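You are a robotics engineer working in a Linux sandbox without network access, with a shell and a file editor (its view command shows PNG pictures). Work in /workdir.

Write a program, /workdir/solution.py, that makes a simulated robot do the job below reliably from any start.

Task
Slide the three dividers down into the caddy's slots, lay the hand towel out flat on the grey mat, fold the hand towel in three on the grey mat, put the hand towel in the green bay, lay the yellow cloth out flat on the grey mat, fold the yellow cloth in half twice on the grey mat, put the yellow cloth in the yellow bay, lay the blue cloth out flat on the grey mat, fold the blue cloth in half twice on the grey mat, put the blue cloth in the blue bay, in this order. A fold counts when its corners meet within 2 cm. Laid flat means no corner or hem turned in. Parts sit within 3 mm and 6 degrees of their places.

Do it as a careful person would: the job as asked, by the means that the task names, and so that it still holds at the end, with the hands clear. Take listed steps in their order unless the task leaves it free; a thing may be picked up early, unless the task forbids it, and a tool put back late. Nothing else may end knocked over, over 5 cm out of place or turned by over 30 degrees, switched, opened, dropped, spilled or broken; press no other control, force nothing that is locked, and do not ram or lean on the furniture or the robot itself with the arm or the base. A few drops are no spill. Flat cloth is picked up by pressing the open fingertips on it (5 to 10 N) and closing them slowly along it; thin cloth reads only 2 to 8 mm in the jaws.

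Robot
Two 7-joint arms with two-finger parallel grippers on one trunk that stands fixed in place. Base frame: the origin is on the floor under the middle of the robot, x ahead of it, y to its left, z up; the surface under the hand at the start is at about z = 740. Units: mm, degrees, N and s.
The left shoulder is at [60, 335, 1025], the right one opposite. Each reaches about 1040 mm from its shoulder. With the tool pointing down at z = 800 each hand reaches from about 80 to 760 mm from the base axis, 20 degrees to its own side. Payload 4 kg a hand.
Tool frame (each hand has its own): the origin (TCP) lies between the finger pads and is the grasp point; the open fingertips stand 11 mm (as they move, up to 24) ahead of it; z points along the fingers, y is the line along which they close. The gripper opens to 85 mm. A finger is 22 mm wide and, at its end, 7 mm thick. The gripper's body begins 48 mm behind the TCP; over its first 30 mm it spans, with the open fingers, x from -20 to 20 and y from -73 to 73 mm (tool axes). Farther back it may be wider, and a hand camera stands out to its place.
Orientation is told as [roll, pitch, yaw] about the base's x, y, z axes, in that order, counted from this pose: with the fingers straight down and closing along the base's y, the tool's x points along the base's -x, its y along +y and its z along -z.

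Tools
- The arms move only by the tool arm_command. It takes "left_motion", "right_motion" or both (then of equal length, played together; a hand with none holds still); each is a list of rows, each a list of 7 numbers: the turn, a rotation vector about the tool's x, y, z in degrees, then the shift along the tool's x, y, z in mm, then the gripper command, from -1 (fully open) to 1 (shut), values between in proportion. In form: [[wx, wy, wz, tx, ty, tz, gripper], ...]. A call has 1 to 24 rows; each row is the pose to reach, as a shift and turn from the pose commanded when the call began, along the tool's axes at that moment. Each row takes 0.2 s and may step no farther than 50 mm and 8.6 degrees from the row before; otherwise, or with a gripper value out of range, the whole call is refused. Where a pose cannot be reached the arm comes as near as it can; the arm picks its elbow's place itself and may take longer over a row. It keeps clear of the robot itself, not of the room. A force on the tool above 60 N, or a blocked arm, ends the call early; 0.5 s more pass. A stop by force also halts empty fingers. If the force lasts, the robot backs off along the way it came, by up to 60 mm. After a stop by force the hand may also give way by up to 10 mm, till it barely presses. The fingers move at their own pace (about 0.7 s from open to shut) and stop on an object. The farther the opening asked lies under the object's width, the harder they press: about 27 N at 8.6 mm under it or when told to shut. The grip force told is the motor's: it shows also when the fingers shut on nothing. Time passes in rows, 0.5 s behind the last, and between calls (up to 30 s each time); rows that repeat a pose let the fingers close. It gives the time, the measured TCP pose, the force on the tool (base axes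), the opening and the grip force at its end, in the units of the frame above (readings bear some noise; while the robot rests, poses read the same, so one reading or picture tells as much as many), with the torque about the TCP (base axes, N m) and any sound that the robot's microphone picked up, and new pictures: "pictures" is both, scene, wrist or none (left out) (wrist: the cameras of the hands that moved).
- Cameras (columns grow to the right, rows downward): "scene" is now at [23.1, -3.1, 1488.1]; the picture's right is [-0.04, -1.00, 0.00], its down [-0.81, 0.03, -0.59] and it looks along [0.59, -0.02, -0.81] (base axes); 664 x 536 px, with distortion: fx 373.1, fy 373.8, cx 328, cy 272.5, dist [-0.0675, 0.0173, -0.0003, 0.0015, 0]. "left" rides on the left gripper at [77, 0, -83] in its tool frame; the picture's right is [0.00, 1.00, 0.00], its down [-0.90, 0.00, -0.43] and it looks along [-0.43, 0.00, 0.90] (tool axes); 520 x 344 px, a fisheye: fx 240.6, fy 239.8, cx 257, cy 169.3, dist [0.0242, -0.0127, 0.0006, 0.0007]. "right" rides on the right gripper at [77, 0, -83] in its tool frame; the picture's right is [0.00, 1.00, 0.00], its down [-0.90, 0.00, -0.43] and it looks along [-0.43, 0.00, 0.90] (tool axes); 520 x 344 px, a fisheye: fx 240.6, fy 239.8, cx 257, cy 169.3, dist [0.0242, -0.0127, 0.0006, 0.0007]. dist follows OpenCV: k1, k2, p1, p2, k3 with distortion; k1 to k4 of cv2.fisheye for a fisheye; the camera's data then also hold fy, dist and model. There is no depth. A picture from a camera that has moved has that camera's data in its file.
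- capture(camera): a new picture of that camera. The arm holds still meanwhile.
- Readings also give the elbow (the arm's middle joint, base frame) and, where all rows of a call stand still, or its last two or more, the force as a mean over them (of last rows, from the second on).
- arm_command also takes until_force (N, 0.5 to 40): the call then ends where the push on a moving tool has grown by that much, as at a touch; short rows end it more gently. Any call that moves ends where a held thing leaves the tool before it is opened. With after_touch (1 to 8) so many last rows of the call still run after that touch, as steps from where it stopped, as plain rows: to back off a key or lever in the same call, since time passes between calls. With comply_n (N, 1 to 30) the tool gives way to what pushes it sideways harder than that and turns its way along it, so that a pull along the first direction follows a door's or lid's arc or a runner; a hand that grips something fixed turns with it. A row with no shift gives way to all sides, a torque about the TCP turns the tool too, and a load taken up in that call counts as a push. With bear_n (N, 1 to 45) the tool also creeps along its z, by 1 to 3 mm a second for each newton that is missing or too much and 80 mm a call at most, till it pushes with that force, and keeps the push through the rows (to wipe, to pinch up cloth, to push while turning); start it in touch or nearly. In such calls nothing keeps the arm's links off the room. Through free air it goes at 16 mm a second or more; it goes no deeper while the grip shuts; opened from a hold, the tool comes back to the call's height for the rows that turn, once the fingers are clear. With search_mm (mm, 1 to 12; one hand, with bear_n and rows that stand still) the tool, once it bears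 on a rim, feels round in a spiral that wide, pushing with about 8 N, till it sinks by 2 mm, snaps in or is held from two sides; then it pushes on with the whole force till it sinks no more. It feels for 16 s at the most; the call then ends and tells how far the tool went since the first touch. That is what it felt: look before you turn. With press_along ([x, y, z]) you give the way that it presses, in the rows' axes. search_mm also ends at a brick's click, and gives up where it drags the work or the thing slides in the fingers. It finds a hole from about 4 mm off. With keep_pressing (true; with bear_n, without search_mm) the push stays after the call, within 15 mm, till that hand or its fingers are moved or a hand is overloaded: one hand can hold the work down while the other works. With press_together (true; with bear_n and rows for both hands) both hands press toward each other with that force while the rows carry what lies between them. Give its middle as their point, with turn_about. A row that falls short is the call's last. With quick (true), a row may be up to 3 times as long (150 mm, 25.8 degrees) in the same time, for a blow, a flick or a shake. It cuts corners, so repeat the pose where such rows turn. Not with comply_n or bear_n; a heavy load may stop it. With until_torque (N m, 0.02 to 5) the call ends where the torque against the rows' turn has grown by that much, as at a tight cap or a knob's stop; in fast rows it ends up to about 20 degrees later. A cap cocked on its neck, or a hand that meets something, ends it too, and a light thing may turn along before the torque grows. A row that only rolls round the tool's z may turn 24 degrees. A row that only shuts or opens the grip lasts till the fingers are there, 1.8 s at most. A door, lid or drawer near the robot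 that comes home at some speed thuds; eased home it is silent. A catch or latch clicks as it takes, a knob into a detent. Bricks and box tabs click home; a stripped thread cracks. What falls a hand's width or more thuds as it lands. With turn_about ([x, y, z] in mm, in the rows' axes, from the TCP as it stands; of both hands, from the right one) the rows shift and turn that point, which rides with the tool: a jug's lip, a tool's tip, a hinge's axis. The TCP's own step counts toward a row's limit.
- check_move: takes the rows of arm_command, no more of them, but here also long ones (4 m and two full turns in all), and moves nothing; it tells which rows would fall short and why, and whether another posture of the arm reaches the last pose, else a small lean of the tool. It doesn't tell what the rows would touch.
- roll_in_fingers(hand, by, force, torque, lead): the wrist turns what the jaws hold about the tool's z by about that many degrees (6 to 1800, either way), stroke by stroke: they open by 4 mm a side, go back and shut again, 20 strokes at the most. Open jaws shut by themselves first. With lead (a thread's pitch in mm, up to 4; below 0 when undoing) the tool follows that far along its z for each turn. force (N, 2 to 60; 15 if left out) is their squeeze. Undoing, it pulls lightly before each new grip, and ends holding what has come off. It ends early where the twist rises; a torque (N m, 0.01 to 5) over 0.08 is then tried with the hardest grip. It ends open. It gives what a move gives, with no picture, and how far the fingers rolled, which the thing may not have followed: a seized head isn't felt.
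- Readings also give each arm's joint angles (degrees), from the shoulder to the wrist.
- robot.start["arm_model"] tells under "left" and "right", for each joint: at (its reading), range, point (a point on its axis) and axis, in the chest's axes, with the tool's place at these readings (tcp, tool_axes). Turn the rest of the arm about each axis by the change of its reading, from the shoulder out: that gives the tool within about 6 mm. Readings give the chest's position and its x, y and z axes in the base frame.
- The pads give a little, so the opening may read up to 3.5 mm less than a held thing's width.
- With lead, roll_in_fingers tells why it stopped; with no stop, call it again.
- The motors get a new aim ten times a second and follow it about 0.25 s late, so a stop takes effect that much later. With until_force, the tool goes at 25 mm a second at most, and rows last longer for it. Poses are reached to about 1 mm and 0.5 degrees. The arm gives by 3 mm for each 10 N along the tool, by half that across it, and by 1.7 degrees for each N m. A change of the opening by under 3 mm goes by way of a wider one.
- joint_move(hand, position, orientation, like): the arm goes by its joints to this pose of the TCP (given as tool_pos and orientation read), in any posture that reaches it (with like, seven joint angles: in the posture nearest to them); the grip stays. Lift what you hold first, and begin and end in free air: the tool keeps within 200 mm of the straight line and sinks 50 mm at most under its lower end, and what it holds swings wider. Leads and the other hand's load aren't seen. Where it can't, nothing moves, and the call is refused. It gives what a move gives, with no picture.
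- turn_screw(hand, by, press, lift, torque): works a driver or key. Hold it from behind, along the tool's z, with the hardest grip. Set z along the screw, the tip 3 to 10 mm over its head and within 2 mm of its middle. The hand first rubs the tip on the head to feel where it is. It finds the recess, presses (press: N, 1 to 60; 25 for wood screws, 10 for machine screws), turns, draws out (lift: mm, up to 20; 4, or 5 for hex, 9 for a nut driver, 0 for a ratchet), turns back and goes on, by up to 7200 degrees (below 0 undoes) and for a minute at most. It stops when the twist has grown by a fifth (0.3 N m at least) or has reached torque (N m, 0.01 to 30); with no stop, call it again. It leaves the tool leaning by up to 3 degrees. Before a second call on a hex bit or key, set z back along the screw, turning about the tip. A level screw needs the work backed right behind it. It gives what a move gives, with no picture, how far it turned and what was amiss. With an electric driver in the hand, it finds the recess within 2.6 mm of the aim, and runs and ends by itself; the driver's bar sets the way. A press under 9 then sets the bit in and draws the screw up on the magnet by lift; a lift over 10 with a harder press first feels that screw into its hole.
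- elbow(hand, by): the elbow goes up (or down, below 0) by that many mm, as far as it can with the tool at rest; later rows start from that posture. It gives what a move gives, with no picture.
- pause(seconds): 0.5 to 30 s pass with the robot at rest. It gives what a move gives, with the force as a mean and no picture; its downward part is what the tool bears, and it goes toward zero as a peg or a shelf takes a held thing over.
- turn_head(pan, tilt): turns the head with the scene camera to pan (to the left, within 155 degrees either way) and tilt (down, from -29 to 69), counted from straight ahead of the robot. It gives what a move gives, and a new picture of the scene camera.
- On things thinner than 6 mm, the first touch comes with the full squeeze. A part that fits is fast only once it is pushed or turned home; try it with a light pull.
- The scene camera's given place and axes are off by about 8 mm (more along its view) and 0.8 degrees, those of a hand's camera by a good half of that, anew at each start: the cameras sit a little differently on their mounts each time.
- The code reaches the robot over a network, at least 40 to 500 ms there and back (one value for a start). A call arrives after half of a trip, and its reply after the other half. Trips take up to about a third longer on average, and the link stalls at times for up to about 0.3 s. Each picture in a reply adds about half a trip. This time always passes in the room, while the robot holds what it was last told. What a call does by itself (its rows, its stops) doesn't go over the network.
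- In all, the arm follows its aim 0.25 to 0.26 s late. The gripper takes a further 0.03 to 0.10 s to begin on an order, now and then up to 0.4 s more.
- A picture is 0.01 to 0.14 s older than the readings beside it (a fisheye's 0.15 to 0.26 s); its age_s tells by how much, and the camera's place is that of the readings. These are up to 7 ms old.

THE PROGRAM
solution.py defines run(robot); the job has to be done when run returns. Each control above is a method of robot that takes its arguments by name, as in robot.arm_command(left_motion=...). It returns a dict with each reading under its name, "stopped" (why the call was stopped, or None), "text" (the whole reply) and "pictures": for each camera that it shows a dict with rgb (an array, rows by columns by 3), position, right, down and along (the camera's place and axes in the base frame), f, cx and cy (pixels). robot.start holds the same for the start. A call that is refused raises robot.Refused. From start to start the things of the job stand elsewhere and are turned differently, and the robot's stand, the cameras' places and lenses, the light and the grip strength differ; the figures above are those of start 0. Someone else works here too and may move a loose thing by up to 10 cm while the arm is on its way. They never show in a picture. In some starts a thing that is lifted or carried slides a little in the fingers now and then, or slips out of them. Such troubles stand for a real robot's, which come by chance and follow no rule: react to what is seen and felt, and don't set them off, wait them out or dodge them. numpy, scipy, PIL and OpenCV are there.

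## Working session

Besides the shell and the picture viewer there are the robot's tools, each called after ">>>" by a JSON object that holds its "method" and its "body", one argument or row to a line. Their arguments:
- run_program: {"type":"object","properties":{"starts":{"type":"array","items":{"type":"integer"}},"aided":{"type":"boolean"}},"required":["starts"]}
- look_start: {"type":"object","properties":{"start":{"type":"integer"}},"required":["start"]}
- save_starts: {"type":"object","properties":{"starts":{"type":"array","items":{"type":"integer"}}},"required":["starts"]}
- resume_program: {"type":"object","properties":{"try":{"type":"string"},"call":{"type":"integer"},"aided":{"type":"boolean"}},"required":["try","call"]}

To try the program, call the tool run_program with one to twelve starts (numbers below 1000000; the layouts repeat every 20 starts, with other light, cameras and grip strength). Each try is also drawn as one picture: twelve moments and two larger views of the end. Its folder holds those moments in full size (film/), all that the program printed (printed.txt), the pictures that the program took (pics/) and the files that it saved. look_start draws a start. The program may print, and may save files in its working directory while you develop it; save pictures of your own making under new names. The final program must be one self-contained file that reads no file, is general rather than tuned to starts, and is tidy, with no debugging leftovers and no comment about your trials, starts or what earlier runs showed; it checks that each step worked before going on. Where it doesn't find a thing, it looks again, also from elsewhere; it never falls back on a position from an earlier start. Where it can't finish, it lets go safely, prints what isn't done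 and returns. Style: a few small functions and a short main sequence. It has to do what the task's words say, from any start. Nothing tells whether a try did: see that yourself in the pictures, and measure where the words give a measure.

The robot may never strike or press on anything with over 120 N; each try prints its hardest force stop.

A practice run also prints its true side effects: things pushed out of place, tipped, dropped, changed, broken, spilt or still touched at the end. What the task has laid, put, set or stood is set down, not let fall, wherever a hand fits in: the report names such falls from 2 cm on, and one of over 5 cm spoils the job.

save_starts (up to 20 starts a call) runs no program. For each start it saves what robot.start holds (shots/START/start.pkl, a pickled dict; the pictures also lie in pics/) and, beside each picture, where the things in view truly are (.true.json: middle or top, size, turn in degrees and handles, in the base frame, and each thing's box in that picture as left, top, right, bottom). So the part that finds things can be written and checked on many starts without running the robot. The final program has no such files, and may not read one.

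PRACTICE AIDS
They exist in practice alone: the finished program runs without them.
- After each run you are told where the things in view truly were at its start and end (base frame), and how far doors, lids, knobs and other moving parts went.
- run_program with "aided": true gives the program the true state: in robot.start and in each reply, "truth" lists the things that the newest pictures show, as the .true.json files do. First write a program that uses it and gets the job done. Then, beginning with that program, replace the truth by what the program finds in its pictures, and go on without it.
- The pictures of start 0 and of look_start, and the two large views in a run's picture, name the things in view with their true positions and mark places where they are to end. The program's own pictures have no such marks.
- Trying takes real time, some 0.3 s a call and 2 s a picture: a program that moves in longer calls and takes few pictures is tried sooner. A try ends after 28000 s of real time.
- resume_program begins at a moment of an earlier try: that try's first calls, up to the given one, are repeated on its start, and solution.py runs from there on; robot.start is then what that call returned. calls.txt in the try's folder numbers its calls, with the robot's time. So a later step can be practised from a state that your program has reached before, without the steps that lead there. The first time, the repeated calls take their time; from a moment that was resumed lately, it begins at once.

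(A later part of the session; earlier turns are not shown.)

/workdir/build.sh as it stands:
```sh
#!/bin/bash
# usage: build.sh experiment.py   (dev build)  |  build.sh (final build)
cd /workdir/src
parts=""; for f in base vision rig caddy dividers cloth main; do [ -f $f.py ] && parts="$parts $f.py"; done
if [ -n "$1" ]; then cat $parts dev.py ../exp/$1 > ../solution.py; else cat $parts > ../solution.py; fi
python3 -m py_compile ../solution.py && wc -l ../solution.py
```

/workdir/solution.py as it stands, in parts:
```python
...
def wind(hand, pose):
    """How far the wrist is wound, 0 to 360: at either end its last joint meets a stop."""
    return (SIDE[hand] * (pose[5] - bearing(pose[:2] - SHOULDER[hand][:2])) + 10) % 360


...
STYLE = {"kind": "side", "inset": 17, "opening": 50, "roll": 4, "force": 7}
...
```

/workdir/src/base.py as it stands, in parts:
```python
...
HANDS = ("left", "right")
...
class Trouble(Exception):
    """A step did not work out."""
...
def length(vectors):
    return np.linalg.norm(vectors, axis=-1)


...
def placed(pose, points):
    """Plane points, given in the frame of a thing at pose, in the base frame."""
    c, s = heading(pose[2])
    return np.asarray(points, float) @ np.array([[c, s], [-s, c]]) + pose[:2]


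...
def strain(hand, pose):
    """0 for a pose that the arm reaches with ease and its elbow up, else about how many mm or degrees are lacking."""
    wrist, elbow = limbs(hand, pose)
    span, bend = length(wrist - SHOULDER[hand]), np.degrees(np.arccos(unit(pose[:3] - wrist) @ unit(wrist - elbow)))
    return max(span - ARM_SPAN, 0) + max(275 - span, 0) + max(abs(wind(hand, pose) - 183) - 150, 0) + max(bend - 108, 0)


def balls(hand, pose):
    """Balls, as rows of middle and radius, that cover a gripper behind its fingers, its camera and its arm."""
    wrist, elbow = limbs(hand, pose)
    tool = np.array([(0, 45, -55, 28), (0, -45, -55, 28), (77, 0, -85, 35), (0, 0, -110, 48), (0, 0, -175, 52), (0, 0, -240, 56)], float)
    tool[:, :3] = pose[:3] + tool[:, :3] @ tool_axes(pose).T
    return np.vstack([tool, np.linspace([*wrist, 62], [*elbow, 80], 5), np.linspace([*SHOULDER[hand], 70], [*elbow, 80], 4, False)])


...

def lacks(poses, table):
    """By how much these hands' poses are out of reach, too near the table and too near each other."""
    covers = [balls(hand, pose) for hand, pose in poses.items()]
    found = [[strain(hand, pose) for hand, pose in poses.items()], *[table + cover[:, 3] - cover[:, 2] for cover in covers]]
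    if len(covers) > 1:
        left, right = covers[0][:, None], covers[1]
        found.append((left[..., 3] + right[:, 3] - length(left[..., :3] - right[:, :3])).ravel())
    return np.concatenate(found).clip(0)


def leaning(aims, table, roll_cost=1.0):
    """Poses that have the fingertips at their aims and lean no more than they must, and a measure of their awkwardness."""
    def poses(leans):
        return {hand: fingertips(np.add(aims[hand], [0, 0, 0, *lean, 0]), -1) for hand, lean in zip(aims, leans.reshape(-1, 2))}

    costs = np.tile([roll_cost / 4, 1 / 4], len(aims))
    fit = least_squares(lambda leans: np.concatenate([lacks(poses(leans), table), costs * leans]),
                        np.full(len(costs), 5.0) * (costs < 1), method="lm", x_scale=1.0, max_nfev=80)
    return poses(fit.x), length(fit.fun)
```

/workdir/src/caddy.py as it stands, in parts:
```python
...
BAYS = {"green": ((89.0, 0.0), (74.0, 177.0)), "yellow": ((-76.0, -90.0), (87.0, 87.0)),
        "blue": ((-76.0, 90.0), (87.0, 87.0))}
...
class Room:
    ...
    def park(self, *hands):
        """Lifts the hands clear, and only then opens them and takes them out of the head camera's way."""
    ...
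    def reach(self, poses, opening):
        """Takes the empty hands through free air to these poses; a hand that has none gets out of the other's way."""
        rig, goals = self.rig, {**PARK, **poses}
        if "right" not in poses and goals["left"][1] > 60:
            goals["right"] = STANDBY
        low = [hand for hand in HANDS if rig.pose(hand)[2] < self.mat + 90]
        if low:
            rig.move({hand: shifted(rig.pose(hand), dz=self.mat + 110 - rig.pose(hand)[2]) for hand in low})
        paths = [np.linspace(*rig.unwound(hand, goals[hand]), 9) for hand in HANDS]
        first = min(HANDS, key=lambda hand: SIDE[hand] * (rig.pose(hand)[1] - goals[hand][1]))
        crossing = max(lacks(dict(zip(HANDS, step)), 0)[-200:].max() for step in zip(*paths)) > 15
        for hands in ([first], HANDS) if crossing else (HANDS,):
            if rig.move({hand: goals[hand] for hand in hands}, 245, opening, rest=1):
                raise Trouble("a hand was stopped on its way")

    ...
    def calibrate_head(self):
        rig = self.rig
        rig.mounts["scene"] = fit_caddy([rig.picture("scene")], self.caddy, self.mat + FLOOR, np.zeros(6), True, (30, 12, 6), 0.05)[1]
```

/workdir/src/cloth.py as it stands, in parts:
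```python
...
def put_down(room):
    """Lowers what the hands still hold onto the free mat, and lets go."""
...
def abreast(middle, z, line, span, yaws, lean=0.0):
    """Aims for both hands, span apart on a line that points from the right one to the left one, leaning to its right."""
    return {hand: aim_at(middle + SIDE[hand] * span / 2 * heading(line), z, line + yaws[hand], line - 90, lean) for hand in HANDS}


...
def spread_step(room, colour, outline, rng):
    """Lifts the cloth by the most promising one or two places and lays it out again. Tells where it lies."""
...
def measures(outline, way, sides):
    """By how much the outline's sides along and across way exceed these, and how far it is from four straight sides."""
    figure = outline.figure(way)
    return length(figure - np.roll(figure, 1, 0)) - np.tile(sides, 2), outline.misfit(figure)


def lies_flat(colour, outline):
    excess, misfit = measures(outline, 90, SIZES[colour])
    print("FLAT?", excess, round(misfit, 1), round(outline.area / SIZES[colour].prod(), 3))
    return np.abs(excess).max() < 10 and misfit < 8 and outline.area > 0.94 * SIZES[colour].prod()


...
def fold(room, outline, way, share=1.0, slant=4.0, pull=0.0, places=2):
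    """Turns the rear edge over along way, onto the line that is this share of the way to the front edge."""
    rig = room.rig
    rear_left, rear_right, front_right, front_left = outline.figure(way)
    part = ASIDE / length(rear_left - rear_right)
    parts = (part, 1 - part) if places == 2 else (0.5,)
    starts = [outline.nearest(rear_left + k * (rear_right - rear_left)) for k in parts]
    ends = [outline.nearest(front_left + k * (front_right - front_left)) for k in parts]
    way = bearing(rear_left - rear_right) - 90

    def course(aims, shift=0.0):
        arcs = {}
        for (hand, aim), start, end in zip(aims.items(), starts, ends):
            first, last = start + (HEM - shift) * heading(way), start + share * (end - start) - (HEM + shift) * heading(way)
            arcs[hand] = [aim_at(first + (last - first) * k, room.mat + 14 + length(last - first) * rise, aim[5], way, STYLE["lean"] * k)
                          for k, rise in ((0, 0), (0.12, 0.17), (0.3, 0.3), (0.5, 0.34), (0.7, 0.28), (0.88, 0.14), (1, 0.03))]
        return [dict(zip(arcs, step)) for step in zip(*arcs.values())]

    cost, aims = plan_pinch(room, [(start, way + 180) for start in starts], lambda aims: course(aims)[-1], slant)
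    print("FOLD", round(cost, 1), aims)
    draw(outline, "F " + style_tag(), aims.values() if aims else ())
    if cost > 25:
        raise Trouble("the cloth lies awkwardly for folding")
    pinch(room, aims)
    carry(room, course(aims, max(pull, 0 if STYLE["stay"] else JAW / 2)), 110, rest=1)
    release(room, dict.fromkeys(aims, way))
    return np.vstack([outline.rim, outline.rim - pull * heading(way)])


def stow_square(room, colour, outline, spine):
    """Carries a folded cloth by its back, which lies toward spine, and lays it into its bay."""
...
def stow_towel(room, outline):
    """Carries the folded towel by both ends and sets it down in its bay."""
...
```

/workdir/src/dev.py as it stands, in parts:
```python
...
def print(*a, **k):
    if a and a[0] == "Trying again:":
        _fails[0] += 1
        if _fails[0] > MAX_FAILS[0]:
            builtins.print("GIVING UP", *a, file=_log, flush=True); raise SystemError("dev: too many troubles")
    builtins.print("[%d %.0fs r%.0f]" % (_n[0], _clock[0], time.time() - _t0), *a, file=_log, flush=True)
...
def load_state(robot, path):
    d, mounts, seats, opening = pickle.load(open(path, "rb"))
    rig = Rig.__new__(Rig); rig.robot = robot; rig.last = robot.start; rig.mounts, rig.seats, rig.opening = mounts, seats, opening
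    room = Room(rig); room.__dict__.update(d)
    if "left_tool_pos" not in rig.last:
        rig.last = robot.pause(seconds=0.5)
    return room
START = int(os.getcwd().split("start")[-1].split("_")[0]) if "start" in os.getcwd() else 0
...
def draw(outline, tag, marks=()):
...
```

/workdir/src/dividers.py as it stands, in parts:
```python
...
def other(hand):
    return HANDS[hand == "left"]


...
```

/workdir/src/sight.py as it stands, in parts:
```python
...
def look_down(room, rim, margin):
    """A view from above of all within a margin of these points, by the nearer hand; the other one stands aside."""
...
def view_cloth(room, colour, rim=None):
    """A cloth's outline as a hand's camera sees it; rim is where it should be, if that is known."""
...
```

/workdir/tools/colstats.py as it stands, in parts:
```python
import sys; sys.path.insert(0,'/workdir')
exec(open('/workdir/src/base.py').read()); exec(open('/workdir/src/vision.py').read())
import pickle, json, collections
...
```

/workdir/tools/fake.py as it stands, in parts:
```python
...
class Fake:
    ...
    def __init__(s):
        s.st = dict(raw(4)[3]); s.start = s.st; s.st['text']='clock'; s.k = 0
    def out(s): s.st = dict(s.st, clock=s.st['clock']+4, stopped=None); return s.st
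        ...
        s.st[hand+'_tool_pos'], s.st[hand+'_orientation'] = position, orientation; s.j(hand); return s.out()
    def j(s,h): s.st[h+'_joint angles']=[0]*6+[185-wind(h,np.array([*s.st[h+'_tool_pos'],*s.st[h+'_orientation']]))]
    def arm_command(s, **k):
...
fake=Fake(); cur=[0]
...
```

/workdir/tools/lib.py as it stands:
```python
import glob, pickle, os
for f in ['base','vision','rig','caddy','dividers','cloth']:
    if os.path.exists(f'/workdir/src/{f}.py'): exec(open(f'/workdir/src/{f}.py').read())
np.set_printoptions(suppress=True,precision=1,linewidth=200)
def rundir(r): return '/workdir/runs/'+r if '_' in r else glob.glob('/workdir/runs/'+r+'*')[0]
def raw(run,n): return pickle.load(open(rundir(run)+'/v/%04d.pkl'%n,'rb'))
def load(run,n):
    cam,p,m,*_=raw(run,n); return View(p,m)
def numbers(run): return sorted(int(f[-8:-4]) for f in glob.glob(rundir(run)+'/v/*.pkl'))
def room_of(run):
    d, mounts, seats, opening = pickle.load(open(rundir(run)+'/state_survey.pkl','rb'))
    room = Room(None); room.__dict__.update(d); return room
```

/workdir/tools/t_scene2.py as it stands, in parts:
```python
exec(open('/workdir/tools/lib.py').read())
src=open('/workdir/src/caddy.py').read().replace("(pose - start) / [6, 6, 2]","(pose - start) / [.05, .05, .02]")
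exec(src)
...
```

```bash
cd /workdir; sed -i 's/dividers cloth main/dividers sight cloth main/' build.sh; sed -i "s/'dividers','cloth'/'dividers','sight','cloth'/" tools/lib.py
python3 - <<'E'
p='/workdir/src/base.py'; s=open(p).read()
old=s[s.index("def lacks("):s.index("def leaning(")]
new='''def overlaps(left, right):
    """How deep each ball of one arm lies in each ball of the other."""
    return (left[:, None, 3] + right[:, 3] - length(left[:, None, :3] - right[:, :3])).ravel()


def lacks(poses, table):
    """By how much these hands' poses are out of reach, too near the table and too near each other."""
    covers = [balls(hand, pose) for hand, pose in poses.items()]
    found = [[strain(hand, pose) for hand, pose in poses.items()], *[table + cover[:, 3] - cover[:, 2] for cover in covers]]
    return np.concatenate(found + ([overlaps(*covers)] if covers[1:] else [])).clip(0)


'''
s=s.replace(old,new); open(p,'w').write(s)
p='/workdir/src/caddy.py'; s=open(p).read()
s=s.replace("crossing = max(lacks(dict(zip(HANDS, step)), 0)[-200:].max() for step in zip(*paths)) > 15","crossing = max(overlaps(*map(balls, HANDS, step)).max() for step in zip(*paths)) > 15")
open(p,'w').write(s)
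p='/workdir/tools/fake.py'; s=open(p).read()
s=s.replace("s.st[h+'_joint angles']=[0]*6","s.st[h+'_joint angles']=[-12]*6").replace("s.st['text']='clock'","s.st['text']='clock'; s.st['stopped']=None")
open(p,'w').write(s)
E
cat > exp/e3.py <<'E'
def begin(robot):
    room = load_state(robot, "/workdir/runs/010_start%d/state_survey.pkl" % START)
    room.park(*HANDS); room.calibrate_head()
    return room
def dev(robot):
    room = begin(robot); rig = room.rig; rng = np.random.default_rng(START + 14)
    k = START % 3 if START > 200 else {106: 0, 111: 1, 119: 2}[START]
    order = [["green", "blue", "yellow"], ["yellow", "blue", "green"], ["blue", "yellow", "green"]][k]
    def style(slant=(4,)):
        STYLE.update(stay=rng.random() < 0.7, lean=int(rng.choice([0, 20, 30])), gape=int(rng.choice([28, 48])), stroke=int(rng.random() < 0.3),
                     slant=int(rng.choice(slant)), pics=rng.random() < 0.3)
    def folded(colour, rim, way, sides):
        o = view_cloth(room, colour, rim)
        excess, misfit = measures(o, way, sides)
        print("FOLDED?", excess, round(misfit, 1))
        if excess.max() > 16 or excess.min() < -16 or misfit > 25:
            draw(o, "bad fold"); raise Trouble("bad fold")
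        return o
    for colour in order:
        rim = None
        while _clock[0] < 720:
            try:
                o = view_cloth(room, colour, rim); style(); rim = o.rim
                if not lies_flat(colour, o):
                    rim = spread_step(room, colour, o, rng); continue
                if colour == "green":
                    o = folded(colour, fold(room, o, 90, 2 / 3, 4, 50), 90, (232, 246)); style()
                    o = folded(colour, fold(room, o, -90), 90, (119, 246)); style((4, 8))
                    stow_towel(room, o)
                else:
                    o = folded(colour, fold(room, o, 0), 0, (123, 245)); style((4, 6))
                    o = folded(colour, fold(room, o, -90, 1, STYLE["slant"], 0, int(rng.choice([1, 2]))), 0, (123, 123)); style((4, 8))
                    stow_square(room, colour, o, 90)
                mid, half = BAYS[colour]
                o.middle = placed(room.caddy, mid)
                o.view = look_down(room, placed(room.caddy, mid + np.array(half) * np.array([(1, 1), (1, -1), (-1, 1), (-1, -1)])), 10)
                draw(o, "stowed"); print("STOWED", colour)
                break
            except Trouble as t:
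                print("trouble:", t); put_down(room)
E
./build.sh e3.py && timeout 500 python3 tools/fake.py 010_start208 35 80 80 2>&1 | tail -5; cut -c1-220 /tmp/fake_start208/log.txt | head -60
```

```text
1458 ../solution.py
[1 13s r9] FLAT? [ -91.2  -96.6 -126.3 -161.4] 15.3 0.263
[1 13s r11] PLAN (np.float64(0.02), np.float64(4.9)) {'right': array([ 689.5, -268.5,  740.8,    4. ,    0. , -127.1])}
[7 37s r11] PINCH right stay True tilt [4. 0.] pressed [0.0, 0.0, 1.0, np.float64(-0.2)] shut 3 lifted 3
[13 61s r12] FLAT? [-2.9 -3.8 -1.8 -1.9] 10.1 0.984
[13 61s r13] PLAN (np.float64(3.85), np.float64(1.7)) {'right': array([466.1, 155.4, 740.8,  -4. ,   0. , -84.3]), 'left': array([443.5, 360.8, 740.8,  -4. ,   0. , -77.8])}
[19 85s r14] PINCH right stay False tilt [-4.  0.] pressed [0.0, 0.0, 1.0, np.float64(-0.2)] shut 3 lifted 3
[19 85s r14] PINCH left stay False tilt [-4.  0.] pressed [0.0, 0.0, 1.0, np.float64(-0.2)] shut 3 lifted 3
[21 93s r14] taut 297 326.4823227814083 90
[26 113s r15] FLAT? [-2.9 -4.  -1.9 -1.8] 9.9 0.984
[26 113s r19] PLAN (np.float64(2.67), np.float64(1.6)) {'right': array([465.7, 153.8, 740.8,  -4. ,   0. , -83.7]), 'left': array([443.6, 360.7, 740.8,  -4. ,   0. , -78.7])}
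[32 137s r19] PINCH right stay True tilt [-4.  0.] pressed [0.0, 0.0, 1.0, np.float64(-0.2)] shut 3 lifted 3
[32 137s r19] PINCH left stay True tilt [-4.  0.] pressed [0.0, 0.0, 1.0, np.float64(-0.2)] shut 3 lifted 3
[34 145s r19] taut 297 326.4823227814083 90
[42 177s r22] FLAT? [-2.8 -3.7 -1.8 -1.8] 10.1 0.985
[42 177s r24] PLAN (np.float64(3.1), np.float64(1.6)) {'right': array([466.1, 154.5, 740.8,  -4. ,   0. , -84.2]), 'left': array([443.6, 361. , 740.8,  -4. ,   0. , -78. ])}
[48 201s r25] PINCH right stay True tilt [-4.  0.] pressed [0.0, 0.0, 1.0, np.float64(-0.2)] shut 3 lifted 3
[48 201s r25] PINCH left stay True tilt [-4.  0.] pressed [0.0, 0.0, 1.0, np.float64(-0.2)] shut 3 lifted 3
[50 209s r25] taut 297 326.4823227814083 90
[55 229s r26] FLAT? [-2.8 -3.9 -1.8 -1.7] 10.0 0.985
[55 229s r27] PLAN (np.float64(4.0), np.float64(1.6)) {'right': array([465.6, 154.3, 740.8,  -4. ,   0. , -83.4]), 'left': array([443.7, 360.2, 740.8,  -4. ,   0. , -78. ])}
[61 253s r28] PINCH right stay False tilt [-4.  0.] pressed [0.0, 0.0, 1.0, np.float64(-0.2)] shut 3 lifted 3
[61 253s r28] PINCH left stay False tilt [-4.  0.] pressed [0.0, 0.0, 1.0, np.float64(-0.2)] shut 3 lifted 3
[63 261s r28] taut 297 326.4823227814083 90
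[71 293s r29] FLAT? [-2.8 -3.7 -1.8 -1.8] 10.1 0.985
[71 293s r32] PLAN (np.float64(3.48), np.float64(1.6)) {'right': array([466.1, 154.5, 740.8,  -4. ,   0. , -84.2]), 'left': array([443.6, 361.1, 740.8,  -4. ,   0. , -78. ])}
[77 317s r32] PINCH right stay True tilt [-4.  0.] pressed [0.0, 0.0, 1.0, np.float64(-0.2)] shut 3 lifted 3
[77 317s r32] PINCH left stay True tilt [-4.  0.] pressed [0.0, 0.0, 1.0, np.float64(-0.2)] shut 3 lifted 3
[79 325s r32] taut 297 326.4823227814083 90
[84 345s r33] FLAT? [-2.8 -3.9 -1.8 -1.7] 10.0 0.985
[84 345s r34] PLAN (np.float64(3.76), np.float64(1.6)) {'right': array([465.6, 154.3, 740.8,  -4. ,   0. , -83.4]), 'left': array([443.7, 360.2, 740.8,  -4. ,   0. , -78. ])}
[90 369s r34] PINCH right stay False tilt [-4.  0.] pressed [0.0, 0.0, 1.0, np.float64(-0.2)] shut 3 lifted 3
[90 369s r34] PINCH left stay False tilt [-4.  0.] pressed [0.0, 0.0, 1.0, np.float64(-0.2)] shut 3 lifted 3
[92 377s r35] taut 297 326.4823227814083 90
[100 409s r36] FLAT? [-2.8 -3.7 -1.8 -1.8] 10.1 0.985
[100 409s r38] PLAN (np.float64(3.16), np.float64(1.6)) {'right': array([466.1, 154.5, 740.8,  -4. ,   0. , -84.2]), 'left': array([443.6, 361.1, 740.8,  -4. ,   0. , -78. ])}
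[106 433s r39] PINCH right stay True tilt [-4.  0.] pressed [0.0, 0.0, 1.0, np.float64(-0.2)] shut 3 lifted 3
[106 433s r39] PINCH left stay True tilt [-4.  0.] pressed [0.0, 0.0, 1.0, np.float64(-0.2)] shut 3 lifted 3
[108 441s r39] taut 297 326.4823227814083 90
[113 461s r40] FLAT? [-2.8 -3.9 -1.8 -1.7] 10.0 0.985
[113 461s r41] PLAN (np.float64(4.41), np.float64(1.6)) {'right': array([465.6, 154.3, 740.8,  -4. ,   0. , -83.4]), 'left': array([443.7, 360.2, 740.8,  -4. ,   0. , -78. ])}
[119 485s r41] PINCH right stay True tilt [-4.  0.] pressed [0.0, 0.0, 1.0, np.float64(-0.2)] shut 3 lifted 3
[119 485s r41] PINCH left stay True tilt [-4.  0.] pressed [0.0, 0.0, 1.0, np.float64(-0.2)] shut 3 lifted 3
[121 493s r41] taut 297 326.4823227814083 90
[129 525s r42] FLAT? [-2.8 -3.7 -1.8 -1.8] 10.1 0.985
[129 525s r45] PLAN (np.float64(3.42), np.float64(1.6)) {'right': array([466.1, 154.5, 740.8,  -4. ,   0. , -84.2]), 'left': array([443.6, 361.1, 740.8,  -4. ,   0. , -78. ])}
[135 549s r45] PINCH right stay True tilt [-4.  0.] pressed [0.0, 0.0, 1.0, np.float64(-0.2)] shut 3 lifted 3
[135 549s r45] PINCH left stay True tilt [-4.  0.] pressed [0.0, 0.0, 1.0, np.float64(-0.2)] shut 3 lifted 3
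[137 557s r46] taut 297 326.4823227814083 90
[142 577s r46] FLAT? [-2.8 -3.9 -1.8 -1.7] 10.0 0.985
[142 577s r48] PLAN (np.float64(4.47), np.float64(1.6)) {'right': array([465.6, 154.3, 740.8,  -4. ,   0. , -83.4]), 'left': array([443.7, 360.2, 740.8,  -4. ,   0. , -78. ])}
[148 601s r48] PINCH right stay True tilt [-4.  0.] pressed [0.0, 0.0, 1.0, np.float64(-0.2)] shut 3 lifted 3
[148 601s r48] PINCH left stay True tilt [-4.  0.] pressed [0.0, 0.0, 1.0, np.float64(-0.2)] shut 3 lifted 3
[150 609s r48] taut 297 326.4823227814083 90
[158 641s r49] FLAT? [-2.8 -3.7 -1.8 -1.8] 10.1 0.985
[158 641s r51] PLAN (np.float64(4.45), np.float64(1.6)) {'right': array([466.1, 154.5, 740.8,  -4. ,   0. , -84.2]), 'left': array([443.6, 361.1, 740.8,  -4. ,   0. , -78. ])}
[164 665s r51] PINCH right stay True tilt [-4.  0.] pressed [0.0, 0.0, 1.0, np.float64(-0.2)] shut 3 lifted 3
[164 665s r51] PINCH left stay True tilt [-4.  0.] pressed [0.0, 0.0, 1.0, np.float64(-0.2)] shut 3 lifted 3
[166 673s r51] taut 297 326.4823227814083 90
[171 693s r52] FLAT? [-2.8 -3.9 -1.8 -1.7] 10.0 0.985
[171 693s r54] PLAN (np.float64(3.64), np.float64(1.6)) {'right': array([465.6, 154.3, 740.8,  -4. ,   0. , -83.4]), 'left': array([443.7, 360.2, 740.8,  -4. ,   0. , -78. ])}
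```

```bash
cd /workdir; sed -i 's/misfit < 8 and/misfit < 11 and/' src/cloth.py; ./build.sh e3.py; sed -e 's/if excess.max() > 16 or excess.min() < -16 or misfit > 25:/if 0:/' -e 's/if not lies_flat(colour, o):/if 0:/' -e 's/for colour in order:/for colour in order[:1]:/' -e 's/if cost > 25:/if 0:/' -i solution.py; timeout 200 python3 tools/fake.py 010_start208 80 2>&1 | tail -5; grep -v PINCH /tmp/fake_start208/log.txt | cut -c1-200 | head -12;  timeout 200 python3 tools/fake.py 010_start207 110 2>&1 | tail -5; grep -v PINCH /tmp/fake_start207/log.txt | cut -c1-200 | head -12
cat > /tmp/t.py <<'E'
exec(open('/workdir/tools/lib.py').read())
for span,depth,y0,x in ((207,245,435,445),(208,346,455,385),(120,326,500,445)):
    for yaws in ({'left':180,'right':0},{'left':180,'right':180}):
        for k in (0,0.4,0.8,1):
            a=abreast(np.array([x,y0+(100-y0)*k]),741+(depth-30)*(1-k)+16*k,0,span,yaws,25); p,l=leaning(a,741)
            print(span,depth,yaws['right'],k,round(l),p['left'][3:5],p['right'][3:5],lacks(p,741).max().round(), round(wind('right',p['right'])))
E
python3 /tmp/t.py
```

```text
1458 ../solution.py
[1 13s r11] FOLD 19.7 {'left': array([235.7, 340.4, 740.8,  -4. ,   0. ,  96.8]), 'right': array([261. , 130.1, 740.8,   4. ,   0. , 276.8])}
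[11 53s r14] FOLDED? [120.2  -2.8 118.2  -1.8] 10.2
[11 53s r15] FOLD 8.3 {'left': array([444.9, 364.3, 740.8,   4. ,   0. , 186.9]), 'right': array([234.2, 337.3, 740.8,  -4. ,   0. ,   6.9])}
[21 93s r17] FOLDED? [120.2 119.2 118.2 120.1] 10.2
[21 93s r17] STOW 0.2 {'left': array([ 339.2,  351.3,  740.8,    8. ,    0. , -173.1])}
[33 141s r17] STOWED yellow
[1 12s r12] FOLD 2.3 {'right': array([269.3, 141.3, 741.3,   4. ,   0. ,   4.6]), 'left': array([ 585.3,  167.1,  741.3,   -4. ,    0. , -175.4])}
[12 56s r14] FOLDED? [ 13.6 101.1  14.4 100. ] 4.6
[12 56s r15] FOLD 22.5 {'left': array([570.7, 380.4, 741.3,   4. ,   0. , 184.8]), 'right': array([256.1, 351.3, 741.3,  -4. ,   0. ,   4.8])}
[23 100s r17] FOLDED? [126.6 101.1 127.3  99.9] 4.2
[23 100s r18] STOW 13.8 {'left': array([266. , 248.4, 741.3,   8. ,   0. , -86.3]), 'right': array([578.1, 273.9, 741.3,  -8. ,   0. , -86. ])}
[35 148s r19] STOWED green
207 245 0 0 2 [-21.7  -0.3] [31.7 -2.5] 0.0 80
207 245 0 0.4 0 [-24.8  -0.1] [25.2 -0.2] 0.0 76
207 245 0 0.8 0 [-25.   0.] [25.  0.] 0.0 70
207 245 0 1 0 [-25.   0.] [25.  0.] 0.0 66
207 245 180 0 2 [-21.7  -0.3] [-31.7   2.5] 0.0 260
207 245 180 0.4 0 [-24.8  -0.1] [-25.2   0.2] 0.0 256
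207 245 180 0.8 0 [-25.   0.] [-25.   0.] 0.0 250
207 245 180 1 0 [-25.   0.] [-25.   0.] 0.0 246
208 346 0 0 4 [-19.1   1.4] [38.3  0.1] 0.0 84
208 346 0 0.4 0 [-24.5  -0.5] [25.8 -0.8] 0.0 81
208 346 0 0.8 0 [-25.   0.] [25.  0.] 0.0 76
208 346 0 1 0 [-25.   0.] [25.  0.] 0.0 73
208 346 180 0 4 [-19.1   1.4] [-38.3  -0.1] 0.0 264
208 346 180 0.4 0 [-24.5  -0.5] [-25.8   0.8] 0.0 261
208 346 180 0.8 0 [-25.   0.] [-25.   0.] 0.0 256
208 346 180 1 0 [-25.   0.] [-25.   0.] 0.0 253
120 326 0 0 5 [-24.6   0.1] [43.7 -7.3] 0.0 78
120 326 0 0.4 2 [-20.8  -3.2] [30.2 -3.8] 0.0 74
120 326 0 0.8 1 [-21.9  -1.5] [28.5 -1.9] 0.0 67
120 326 0 1 1 [-22.4  -1.4] [27.8 -1.7] 0.0 63
120 326 180 0 5 [-20.9  -6.6] [-42.7   9.6] 0.0 259
120 326 180 0.4 29 [-95.9  33.5] [-98.5 -34.9] 6.0 254
120 326 180 0.8 3 [-25.6 -10.2] [-23.2   9.2] 0.0 248
120 326 180 1 3 [-25.6 -10.2] [-23.2   9.2] 0.0 243
```

```bash
cd /workdir; python3 - <<'E'
p='/workdir/src/base.py'; s=open(p).read()
s=s.replace('''np.full(len(costs), 5.0) * (costs < 1), method="lm", x_scale=1.0, max_nfev=80)''','''np.full(len(costs), 3.0) * (costs < 1), x_scale=1.0, ftol=1e-3, max_nfev=25)''')
open(p,'w').write(s)
E
time python3 /tmp/t.py | tail -8; ./build.sh e3.py
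```

```text
120 326 0 0 5 [-24.6   0.1] [43.7 -7.3] 0.0 78
120 326 0 0.4 2 [-20.5  -2.9] [30.7 -3.3] 0.0 74
120 326 0 0.8 1 [-21.6  -1. ] [29.  -1.5] 0.0 67
120 326 0 1 1 [-22.8  -1.2] [29.5 -0.2] 0.0 63
120 326 180 0 5 [-20.8  -6.6] [-42.8   9.4] 0.0 259
120 326 180 0.4 4 [-21.9 -10.9] [-27.    8.5] 0.0 254
120 326 180 0.8 3 [-25.8 -10.1] [-23.    9.2] 0.0 248
120 326 180 1 3 [-25.8 -10.1] [-22.9   9.2] 0.0 243
1458 ../solution.py
real	0m3.270s
user	0m2.908s
sys	0m0.174s
```

>>> {"method": "run_program", "body": {
  "starts": [106,111,119,201,202,203,204,205,206,207,208,209]
}}

```text
start 106: the program ran to its end; ended at 724 s after 334 calls; force stops 0; side effects: none; picture: runs/014_start106/film.png
truly, at the start (base frame, mm): divider middle [630.0, 369.0, 759.0], turned -97.0 degrees; divider middle [668.0, 364.0, 759.0], turned -97.0 degrees; divider middle [706.0, 360.0, 759.0], turned -97.0 degrees; hand towel middle [724.0, 56.0, 756.0]; grey mat top [660.0, -40.0, 740.0], turned 90.0 degrees; green bay top [532.0, -165.0, 744.0], turned -90.0 degrees; yellow cloth middle [753.0, -295.0, 760.0]; yellow bay top [366.0, -255.0, 744.0], turned -90.0 degrees; blue cloth middle [697.0, -147.0, 759.0]; blue bay top [366.0, -75.0, 744.0], turned -90.0 degrees; cloth caddy middle [442.0, -165.0, 757.0], turned -90.0 degrees; divider holder middle [668.0, 364.0, 748.0], turned -97.0 degrees; orange t-shirt middle [396.0, -517.0, 766.0]; shirt basket middle [520.0, -525.0, 765.0], turned -90.0 degrees; orange t-shirt middle [635.0, -509.0, 770.0]
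truly, at the end (base frame, mm): divider middle [630.0, 369.0, 759.0], turned -97.0 degrees; divider middle [668.0, 364.0, 759.0], turned -97.0 degrees; divider middle [706.0, 360.0, 759.0], turned -97.0 degrees; hand towel middle [391.0, 260.0, 743.0]; grey mat top [660.0, -40.0, 740.0], turned 90.0 degrees; yellow cloth middle [753.0, -295.0, 760.0]; yellow bay top [366.0, -255.0, 744.0], turned -90.0 degrees; blue cloth middle [697.0, -147.0, 759.0]; blue bay top [366.0, -75.0, 744.0], turned -90.0 degrees; cloth caddy middle [442.0, -165.0, 757.0], turned -90.0 degrees; divider holder middle [668.0, 364.0, 748.0], turned -97.0 degrees

start 111: the program ran to its end; ended at 755 s after 310 calls; force stops 0; side effects: none; picture: runs/014_start111/film.png
truly, at the start (base frame, mm): divider middle [639.0, 325.0, 759.0], turned -103.0 degrees; divider middle [676.0, 317.0, 759.0], turned -103.0 degrees; divider middle [713.0, 308.0, 759.0], turned -103.0 degrees; hand towel middle [724.0, 56.0, 756.0]; grey mat top [660.0, -40.0, 740.0], turned 90.0 degrees; green bay top [531.0, -165.0, 744.0], turned -90.0 degrees; yellow cloth middle [752.0, -295.0, 760.0]; yellow bay top [366.0, -255.0, 744.0], turned -90.0 degrees; blue cloth middle [697.0, -147.0, 759.0]; blue bay top [366.0, -75.0, 744.0], turned -90.0 degrees; cloth caddy middle [442.0, -165.0, 757.0], turned -90.0 degrees; divider holder middle [676.0, 317.0, 748.0], turned -103.0 degrees; orange t-shirt middle [396.0, -517.0, 766.0]; shirt basket middle [520.0, -525.0, 765.0], turned -90.0 degrees; orange t-shirt middle [635.0, -509.0, 770.0]
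truly, at the end (base frame, mm): divider middle [639.0, 325.0, 759.0], turned -103.0 degrees; divider middle [676.0, 317.0, 759.0], turned -103.0 degrees; divider middle [713.0, 308.0, 759.0], turned -103.0 degrees; hand towel middle [724.0, 56.0, 756.0]; grey mat top [660.0, -40.0, 740.0], turned 90.0 degrees; green bay top [531.0, -165.0, 744.0], turned -90.0 degrees; yellow cloth middle [447.0, 175.0, 744.0]; yellow bay top [366.0, -255.0, 744.0], turned -90.0 degrees; blue cloth middle [696.0, -148.0, 759.0]; blue bay top [366.0, -75.0, 744.0], turned -90.0 degrees; divider holder middle [676.0, 317.0, 748.0], turned -103.0 degrees; cloth caddy middle [442.0, -165.0, 757.0], turned -90.0 degrees

start 119: the program ran to its end; ended at 722 s after 313 calls; force stops 0; side effects: cloth yellow is still touched; picture: runs/014_start119/film.png
truly, at the start (base frame, mm): divider middle [628.0, 388.0, 759.0], turned -114.0 degrees; divider middle [662.0, 373.0, 759.0], turned -114.0 degrees; divider middle [697.0, 357.0, 759.0], turned -114.0 degrees; hand towel middle [724.0, 56.0, 756.0]; grey mat top [660.0, -40.0, 740.0], turned 90.0 degrees; green bay top [532.0, -165.0, 744.0], turned -90.0 degrees; yellow cloth middle [753.0, -295.0, 760.0]; yellow bay top [366.0, -255.0, 744.0], turned -90.0 degrees; blue cloth middle [697.0, -147.0, 759.0]; blue bay top [366.0, -75.0, 744.0], turned -90.0 degrees; cloth caddy middle [442.0, -165.0, 757.0], turned -90.0 degrees; divider holder middle [662.0, 373.0, 748.0], turned -114.0 degrees; orange t-shirt middle [396.0, -517.0, 766.0]; shirt basket middle [520.0, -525.0, 765.0], turned -90.0 degrees; orange t-shirt middle [635.0, -509.0, 770.0]
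truly, at the end (base frame, mm): divider middle [628.0, 388.0, 759.0], turned -114.0 degrees; divider middle [662.0, 373.0, 759.0], turned -114.0 degrees; divider middle [697.0, 357.0, 759.0], turned -114.0 degrees; hand towel middle [724.0, 56.0, 756.0]; grey mat top [660.0, -40.0, 740.0], turned 90.0 degrees; green bay top [532.0, -165.0, 744.0], turned -90.0 degrees; yellow cloth middle [466.0, 346.0, 748.0]; yellow bay top [366.0, -255.0, 744.0], turned -90.0 degrees; blue cloth middle [373.0, -84.0, 759.0]; blue bay top [366.0, -75.0, 744.0], turned -90.0 degrees; divider holder middle [662.0, 373.0, 748.0], turned -114.0 degrees; control knob middle [541.0, 687.0, 752.0], turned -90.0 degrees; control knob middle [541.0, 743.0, 752.0], turned -90.0 degrees; relay middle [607.0, 743.0, 761.0], turned -75.0 degrees; cloth caddy middle [442.0, -165.0, 757.0], turned -90.0 degrees

start 201: the program ran to its end; ended at 725 s after 310 calls; force stops 2, the hardest at 71 N; side effects: none; picture: runs/014_start201/film.png
truly, at the start (base frame, mm): divider middle [627.0, 328.0, 759.0], turned -86.0 degrees; divider middle [665.0, 331.0, 759.0], turned -86.0 degrees; divider middle [703.0, 334.0, 759.0], turned -86.0 degrees; hand towel middle [724.0, 56.0, 756.0]; grey mat top [660.0, -40.0, 740.0], turned 90.0 degrees; green bay top [532.0, -165.0, 744.0], turned -90.0 degrees; yellow cloth middle [753.0, -295.0, 760.0]; yellow bay top [366.0, -255.0, 744.0], turned -90.0 degrees; blue cloth middle [697.0, -147.0, 759.0]; blue bay top [366.0, -75.0, 744.0], turned -90.0 degrees; cloth caddy middle [442.0, -165.0, 757.0], turned -90.0 degrees; orange t-shirt middle [396.0, -517.0, 766.0]; shirt basket middle [520.0, -525.0, 765.0], turned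 -90.0 degrees; orange t-shirt middle [635.0, -509.0, 770.0]; divider holder middle [665.0, 331.0, 748.0], turned -86.0 degrees
truly, at the end (base frame, mm): divider middle [627.0, 328.0, 759.0], turned -86.0 degrees; divider middle [665.0, 331.0, 759.0], turned -86.0 degrees; divider middle [703.0, 334.0, 759.0], turned -86.0 degrees; hand towel middle [405.0, 156.0, 750.0]; grey mat top [660.0, -40.0, 740.0], turned 90.0 degrees; green bay top [532.0, -170.0, 744.0], turned -90.0 degrees; yellow cloth middle [753.0, -295.0, 760.0]; yellow bay top [366.0, -260.0, 744.0], turned -90.0 degrees; blue cloth middle [697.0, -147.0, 759.0]; blue bay top [367.0, -80.0, 744.0], turned -90.0 degrees; cloth caddy middle [442.0, -170.0, 757.0], turned -90.0 degrees; divider holder middle [665.0, 331.0, 748.0], turned -86.0 degrees

start 202: the program ran to its end; ended at 750 s after 337 calls; force stops 0; side effects: none; picture: runs/014_start202/film.png
truly, at the start (base frame, mm): divider middle [631.0, 372.0, 759.0], turned -91.0 degrees; divider middle [669.0, 372.0, 759.0], turned -91.0 degrees; divider middle [707.0, 371.0, 759.0], turned -91.0 degrees; hand towel middle [724.0, 56.0, 756.0]; grey mat top [660.0, -40.0, 740.0], turned 90.0 degrees; green bay top [531.0, -165.0, 744.0], turned -90.0 degrees; yellow cloth middle [752.0, -295.0, 760.0]; yellow bay top [366.0, -255.0, 744.0], turned -90.0 degrees; blue cloth middle [697.0, -147.0, 759.0]; blue bay top [366.0, -75.0, 744.0], turned -90.0 degrees; cloth caddy middle [442.0, -165.0, 757.0], turned -90.0 degrees; divider holder middle [669.0, 372.0, 748.0], turned -91.0 degrees; orange t-shirt middle [635.0, -509.0, 770.0]; orange t-shirt middle [396.0, -517.0, 766.0]; shirt basket middle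 [520.0, -525.0, 765.0], turned -90.0 degrees
truly, at the end (base frame, mm): divider middle [631.0, 372.0, 759.0], turned -91.0 degrees; divider middle [669.0, 372.0, 759.0], turned -91.0 degrees; divider middle [707.0, 371.0, 759.0], turned -91.0 degrees; hand towel middle [724.0, 56.0, 756.0]; grey mat top [660.0, -40.0, 740.0], turned 90.0 degrees; green bay top [531.0, -165.0, 744.0], turned -90.0 degrees; yellow cloth middle [470.0, 186.0, 744.0]; yellow bay top [366.0, -255.0, 744.0], turned -90.0 degrees; blue cloth middle [697.0, -147.0, 759.0]; blue bay top [366.0, -75.0, 744.0], turned -90.0 degrees; cloth caddy middle [442.0, -165.0, 757.0], turned -90.0 degrees; divider holder middle [669.0, 372.0, 748.0], turned -91.0 degrees

start 203: the program ran to its end; ended at 735 s after 346 calls; force stops 0; side effects: none; picture: runs/014_start203/film.png
truly, at the start (base frame, mm): divider middle [582.0, 263.0, 759.0], turned -87.0 degrees; divider middle [620.0, 264.0, 759.0], turned -87.0 degrees; divider middle [658.0, 266.0, 759.0], turned -87.0 degrees; hand towel middle [674.0, 6.0, 756.0]; grey mat top [610.0, -90.0, 740.0], turned 90.0 degrees; green bay top [482.0, -215.0, 744.0], turned -90.0 degrees; yellow cloth middle [703.0, -345.0, 760.0]; yellow bay top [316.0, -305.0, 744.0], turned -90.0 degrees; blue cloth middle [647.0, -197.0, 759.0]; blue bay top [316.0, -125.0, 744.0], turned -90.0 degrees; cloth caddy middle [392.0, -215.0, 757.0], turned -90.0 degrees; divider holder middle [620.0, 264.0, 748.0], turned -87.0 degrees; orange t-shirt middle [585.0, -559.0, 770.0]
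truly, at the end (base frame, mm): divider middle [558.0, 131.0, 748.0], turned -93.0 degrees; divider middle [622.0, 190.0, 759.0], turned -85.0 degrees; divider middle [662.0, 181.0, 759.0], turned -85.0 degrees; hand towel middle [676.0, 3.0, 757.0]; grey mat top [610.0, -90.0, 740.0], turned 90.0 degrees; green bay top [483.0, -226.0, 744.0], turned -89.0 degrees; yellow cloth middle [703.0, -345.0, 760.0]; yellow bay top [318.0, -317.0, 744.0], turned -89.0 degrees; blue cloth middle [468.0, 40.0, 751.0]; blue bay top [316.0, -137.0, 744.0], turned -89.0 degrees; divider holder middle [625.0, 158.0, 748.0], turned -85.0 degrees; cloth caddy middle [393.0, -227.0, 757.0], turned -89.0 degrees

start 204: the program ran to its end; ended at 748 s after 351 calls; force stops 8, the hardest at 68 N; side effects: none; picture: runs/014_start204/film.png
truly, at the start (base frame, mm): divider middle [628.0, 346.0, 759.0], turned -113.0 degrees; divider middle [663.0, 332.0, 759.0], turned -113.0 degrees; divider middle [698.0, 317.0, 759.0], turned -113.0 degrees; hand towel middle [724.0, 56.0, 756.0]; grey mat top [660.0, -40.0, 740.0], turned 90.0 degrees; green bay top [531.0, -165.0, 744.0], turned -90.0 degrees; yellow cloth middle [752.0, -295.0, 760.0]; yellow bay top [366.0, -255.0, 744.0], turned -90.0 degrees; blue cloth middle [697.0, -147.0, 759.0]; blue bay top [366.0, -75.0, 744.0], turned -90.0 degrees; cloth caddy middle [442.0, -165.0, 757.0], turned -90.0 degrees; divider holder middle [663.0, 332.0, 748.0], turned -113.0 degrees; orange t-shirt middle [635.0, -509.0, 770.0]; orange t-shirt middle [396.0, -517.0, 766.0]; shirt basket middle [520.0, -525.0, 765.0], turned -90.0 degrees
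truly, at the end (base frame, mm): divider middle [628.0, 346.0, 759.0], turned -113.0 degrees; divider middle [663.0, 332.0, 759.0], turned -113.0 degrees; divider middle [698.0, 317.0, 759.0], turned -113.0 degrees; hand towel middle [412.0, 250.0, 743.0]; green bay top [533.0, -175.0, 744.0], turned -89.0 degrees; yellow cloth middle [752.0, -295.0, 760.0]; yellow bay top [369.0, -268.0, 744.0], turned -89.0 degrees; blue bay top [366.0, -88.0, 744.0], turned -89.0 degrees; cloth caddy middle [443.0, -177.0, 757.0], turned -89.0 degrees; divider holder middle [663.0, 332.0, 748.0], turned -113.0 degrees

start 205: the program ran to its end; ended at 732 s after 306 calls; force stops 0; side effects: none; picture: runs/014_start205/film.png
truly, at the start (base frame, mm): divider middle [627.0, 351.0, 759.0], turned -90.0 degrees; divider middle [665.0, 351.0, 759.0], turned -90.0 degrees; divider middle [703.0, 351.0, 759.0], turned -90.0 degrees; hand towel middle [724.0, 56.0, 756.0]; grey mat top [660.0, -40.0, 740.0], turned 90.0 degrees; green bay top [532.0, -165.0, 744.0], turned -90.0 degrees; yellow cloth middle [753.0, -295.0, 760.0]; yellow bay top [366.0, -255.0, 744.0], turned -90.0 degrees; blue cloth middle [697.0, -147.0, 759.0]; blue bay top [366.0, -75.0, 744.0], turned -90.0 degrees; control knob middle [541.0, 687.0, 752.0], turned -90.0 degrees; control knob middle [541.0, 743.0, 752.0], turned -90.0 degrees; fuse middle [595.0, 678.0, 753.0], turned -90.0 degrees; cloth caddy middle [442.0, -165.0, 757.0], turned -90.0 degrees; relay middle [607.0, 743.0, 761.0], turned -75.0 degrees; fuse middle [637.0, 678.0, 753.0], turned -90.0 degrees
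truly, at the end (base frame, mm): divider middle [627.0, 351.0, 759.0], turned -90.0 degrees; divider middle [665.0, 351.0, 759.0], turned -90.0 degrees; divider middle [703.0, 351.0, 759.0], turned -90.0 degrees; hand towel middle [724.0, 56.0, 756.0]; grey mat top [660.0, -40.0, 740.0], turned 90.0 degrees; green bay top [532.0, -165.0, 744.0], turned -90.0 degrees; yellow cloth middle [380.0, 188.0, 742.0]; yellow bay top [366.0, -255.0, 744.0], turned -90.0 degrees; blue cloth middle [697.0, -147.0, 759.0]; blue bay top [366.0, -75.0, 744.0], turned -90.0 degrees; cloth caddy middle [442.0, -165.0, 757.0], turned -90.0 degrees; divider holder middle [665.0, 351.0, 748.0], turned -90.0 degrees

start 206: the program ran to its end; ended at 721 s after 318 calls; force stops 0; side effects: none; picture: runs/014_start206/film.png
truly, at the start (base frame, mm): divider middle [630.0, 369.0, 759.0], turned -97.0 degrees; divider middle [668.0, 364.0, 759.0], turned -97.0 degrees; divider middle [706.0, 360.0, 759.0], turned -97.0 degrees; hand towel middle [724.0, 56.0, 756.0]; grey mat top [660.0, -40.0, 740.0], turned 90.0 degrees; green bay top [532.0, -165.0, 744.0], turned -90.0 degrees; yellow cloth middle [753.0, -295.0, 760.0]; yellow bay top [366.0, -255.0, 744.0], turned -90.0 degrees; blue cloth middle [697.0, -147.0, 759.0]; blue bay top [366.0, -75.0, 744.0], turned -90.0 degrees; cloth caddy middle [442.0, -165.0, 757.0], turned -90.0 degrees; control knob middle [541.0, 687.0, 752.0], turned -90.0 degrees; control knob middle [541.0, 743.0, 752.0], turned -90.0 degrees; fuse middle [595.0, 678.0, 753.0], turned -90.0 degrees; relay middle [607.0, 743.0, 761.0], turned -75.0 degrees; fuse middle [637.0, 678.0, 753.0], turned -90.0 degrees
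truly, at the end (base frame, mm): divider middle [630.0, 369.0, 759.0], turned -97.0 degrees; divider middle [668.0, 364.0, 759.0], turned -97.0 degrees; divider middle [706.0, 360.0, 759.0], turned -97.0 degrees; hand towel middle [724.0, 56.0, 756.0]; grey mat top [660.0, -40.0, 740.0], turned 90.0 degrees; green bay top [532.0, -165.0, 744.0], turned -90.0 degrees; yellow cloth middle [436.0, 217.0, 743.0]; yellow bay top [366.0, -255.0, 744.0], turned -90.0 degrees; blue cloth middle [352.0, -92.0, 761.0]; blue bay top [366.0, -75.0, 744.0], turned -90.0 degrees; cloth caddy middle [442.0, -165.0, 757.0], turned -90.0 degrees; divider holder middle [668.0, 364.0, 748.0], turned -97.0 degrees

start 207: the program ran to its end; ended at 778 s after 335 calls; force stops 2, the hardest at 69 N; side effects: none; picture: runs/014_start207/film.png
truly, at the start (base frame, mm): divider middle [628.0, 360.0, 759.0], turned -100.0 degrees; divider middle [665.0, 354.0, 759.0], turned -100.0 degrees; divider middle [703.0, 347.0, 759.0], turned -100.0 degrees; hand towel middle [724.0, 56.0, 756.0]; grey mat top [660.0, -40.0, 740.0], turned 90.0 degrees; green bay top [532.0, -165.0, 744.0], turned -90.0 degrees; yellow cloth middle [753.0, -295.0, 760.0]; yellow bay top [366.0, -255.0, 744.0], turned -90.0 degrees; blue cloth middle [697.0, -147.0, 759.0]; blue bay top [366.0, -75.0, 744.0], turned -90.0 degrees; cloth caddy middle [442.0, -165.0, 757.0], turned -90.0 degrees; divider holder middle [665.0, 354.0, 748.0], turned -100.0 degrees
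truly, at the end (base frame, mm): divider middle [628.0, 360.0, 759.0], turned -100.0 degrees; divider middle [665.0, 354.0, 759.0], turned -100.0 degrees; divider middle [703.0, 347.0, 759.0], turned -100.0 degrees; hand towel middle [528.0, -166.0, 754.0]; grey mat top [660.0, -40.0, 740.0], turned 90.0 degrees; green bay top [509.0, -152.0, 744.0], turned -90.0 degrees; yellow cloth middle [753.0, -295.0, 760.0]; yellow bay top [343.0, -243.0, 744.0], turned -90.0 degrees; blue cloth middle [697.0, -147.0, 759.0]; blue bay top [343.0, -63.0, 744.0], turned -90.0 degrees; cloth caddy middle [419.0, -153.0, 757.0], turned -90.0 degrees; control knob middle [541.0, 687.0, 752.0], turned -90.0 degrees; orange t-shirt middle [396.0, -517.0, 766.0]; control knob middle [541.0, 743.0, 752.0], turned -90.0 degrees; shirt basket middle [520.0, -525.0, 765.0], turned -90.0 degrees; fuse middle [595.0, 678.0, 753.0], turned -90.0 degrees

start 208: the program ran to its end; ended at 729 s after 288 calls; force stops 0; side effects: none; picture: runs/014_start208/film.png
truly, at the start (base frame, mm): divider middle [637.0, 307.0, 759.0], turned -78.0 degrees; divider middle [674.0, 315.0, 759.0], turned -78.0 degrees; divider middle [711.0, 323.0, 759.0], turned -78.0 degrees; hand towel middle [724.0, 56.0, 756.0]; grey mat top [660.0, -40.0, 740.0], turned 90.0 degrees; green bay top [531.0, -165.0, 744.0], turned -90.0 degrees; yellow cloth middle [752.0, -295.0, 760.0]; yellow bay top [366.0, -255.0, 744.0], turned -90.0 degrees; blue cloth middle [697.0, -147.0, 759.0]; blue bay top [366.0, -75.0, 744.0], turned -90.0 degrees; cloth caddy middle [442.0, -165.0, 757.0], turned -90.0 degrees; orange t-shirt middle [635.0, -509.0, 770.0]; shirt basket middle [520.0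, -525.0, 765.0], turned -90.0 degrees; orange t-shirt middle [396.0, -517.0, 766.0]; divider holder middle [674.0, 315.0, 748.0], turned -78.0 degrees
truly, at the end (base frame, mm): divider middle [637.0, 307.0, 759.0], turned -78.0 degrees; divider middle [674.0, 315.0, 759.0], turned -78.0 degrees; divider middle [711.0, 323.0, 759.0], turned -78.0 degrees; hand towel middle [388.0, 273.0, 746.0]; grey mat top [660.0, -40.0, 740.0], turned 90.0 degrees; green bay top [531.0, -165.0, 744.0], turned -90.0 degrees; yellow cloth middle [407.0, -208.0, 767.0]; yellow bay top [366.0, -255.0, 744.0], turned -90.0 degrees; blue cloth middle [368.0, -81.0, 757.0]; blue bay top [366.0, -75.0, 744.0], turned -90.0 degrees; cloth caddy middle [442.0, -165.0, 757.0], turned -90.0 degrees; orange t-shirt middle [396.0, -517.0, 766.0]; divider holder middle [674.0, 315.0, 748.0], turned -78.0 degrees

start 209: the program ran to its end; ended at 723 s after 355 calls; force stops 0; side effects: none; picture: runs/014_start209/film.png
truly, at the start (base frame, mm): divider middle [640.0, 382.0, 759.0], turned -96.0 degrees; divider middle [678.0, 378.0, 759.0], turned -96.0 degrees; divider middle [715.0, 374.0, 759.0], turned -96.0 degrees; hand towel middle [724.0, 56.0, 756.0]; grey mat top [660.0, -40.0, 740.0], turned 90.0 degrees; green bay top [531.0, -165.0, 744.0], turned -90.0 degrees; yellow cloth middle [752.0, -295.0, 760.0]; yellow bay top [366.0, -255.0, 744.0], turned -90.0 degrees; blue cloth middle [697.0, -147.0, 759.0]; blue bay top [366.0, -75.0, 744.0], turned -90.0 degrees; cloth caddy middle [442.0, -165.0, 757.0], turned -90.0 degrees; control knob middle [541.0, 687.0, 752.0], turned -90.0 degrees; orange t-shirt middle [396.0, -517.0, 766.0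]; control knob middle [541.0, 743.0, 752.0], turned -90.0 degrees; orange t-shirt middle [635.0, -509.0, 770.0]; shirt basket middle [520.0, -525.0, 765.0], turned -90.0 degrees
truly, at the end (base frame, mm): divider middle [640.0, 382.0, 759.0], turned -96.0 degrees; divider middle [678.0, 378.0, 759.0], turned -96.0 degrees; divider middle [715.0, 374.0, 759.0], turned -96.0 degrees; hand towel middle [724.0, 56.0, 756.0]; grey mat top [660.0, -40.0, 740.0], turned 90.0 degrees; green bay top [531.0, -165.0, 744.0], turned -90.0 degrees; yellow cloth middle [752.0, -295.0, 760.0]; yellow bay top [366.0, -255.0, 744.0], turned -90.0 degrees; blue cloth middle [445.0, 135.0, 743.0]; blue bay top [366.0, -75.0, 744.0], turned -90.0 degrees; cloth caddy middle [442.0, -165.0, 757.0], turned -90.0 degrees; divider holder middle [678.0, 378.0, 748.0], turned -96.0 degrees
```

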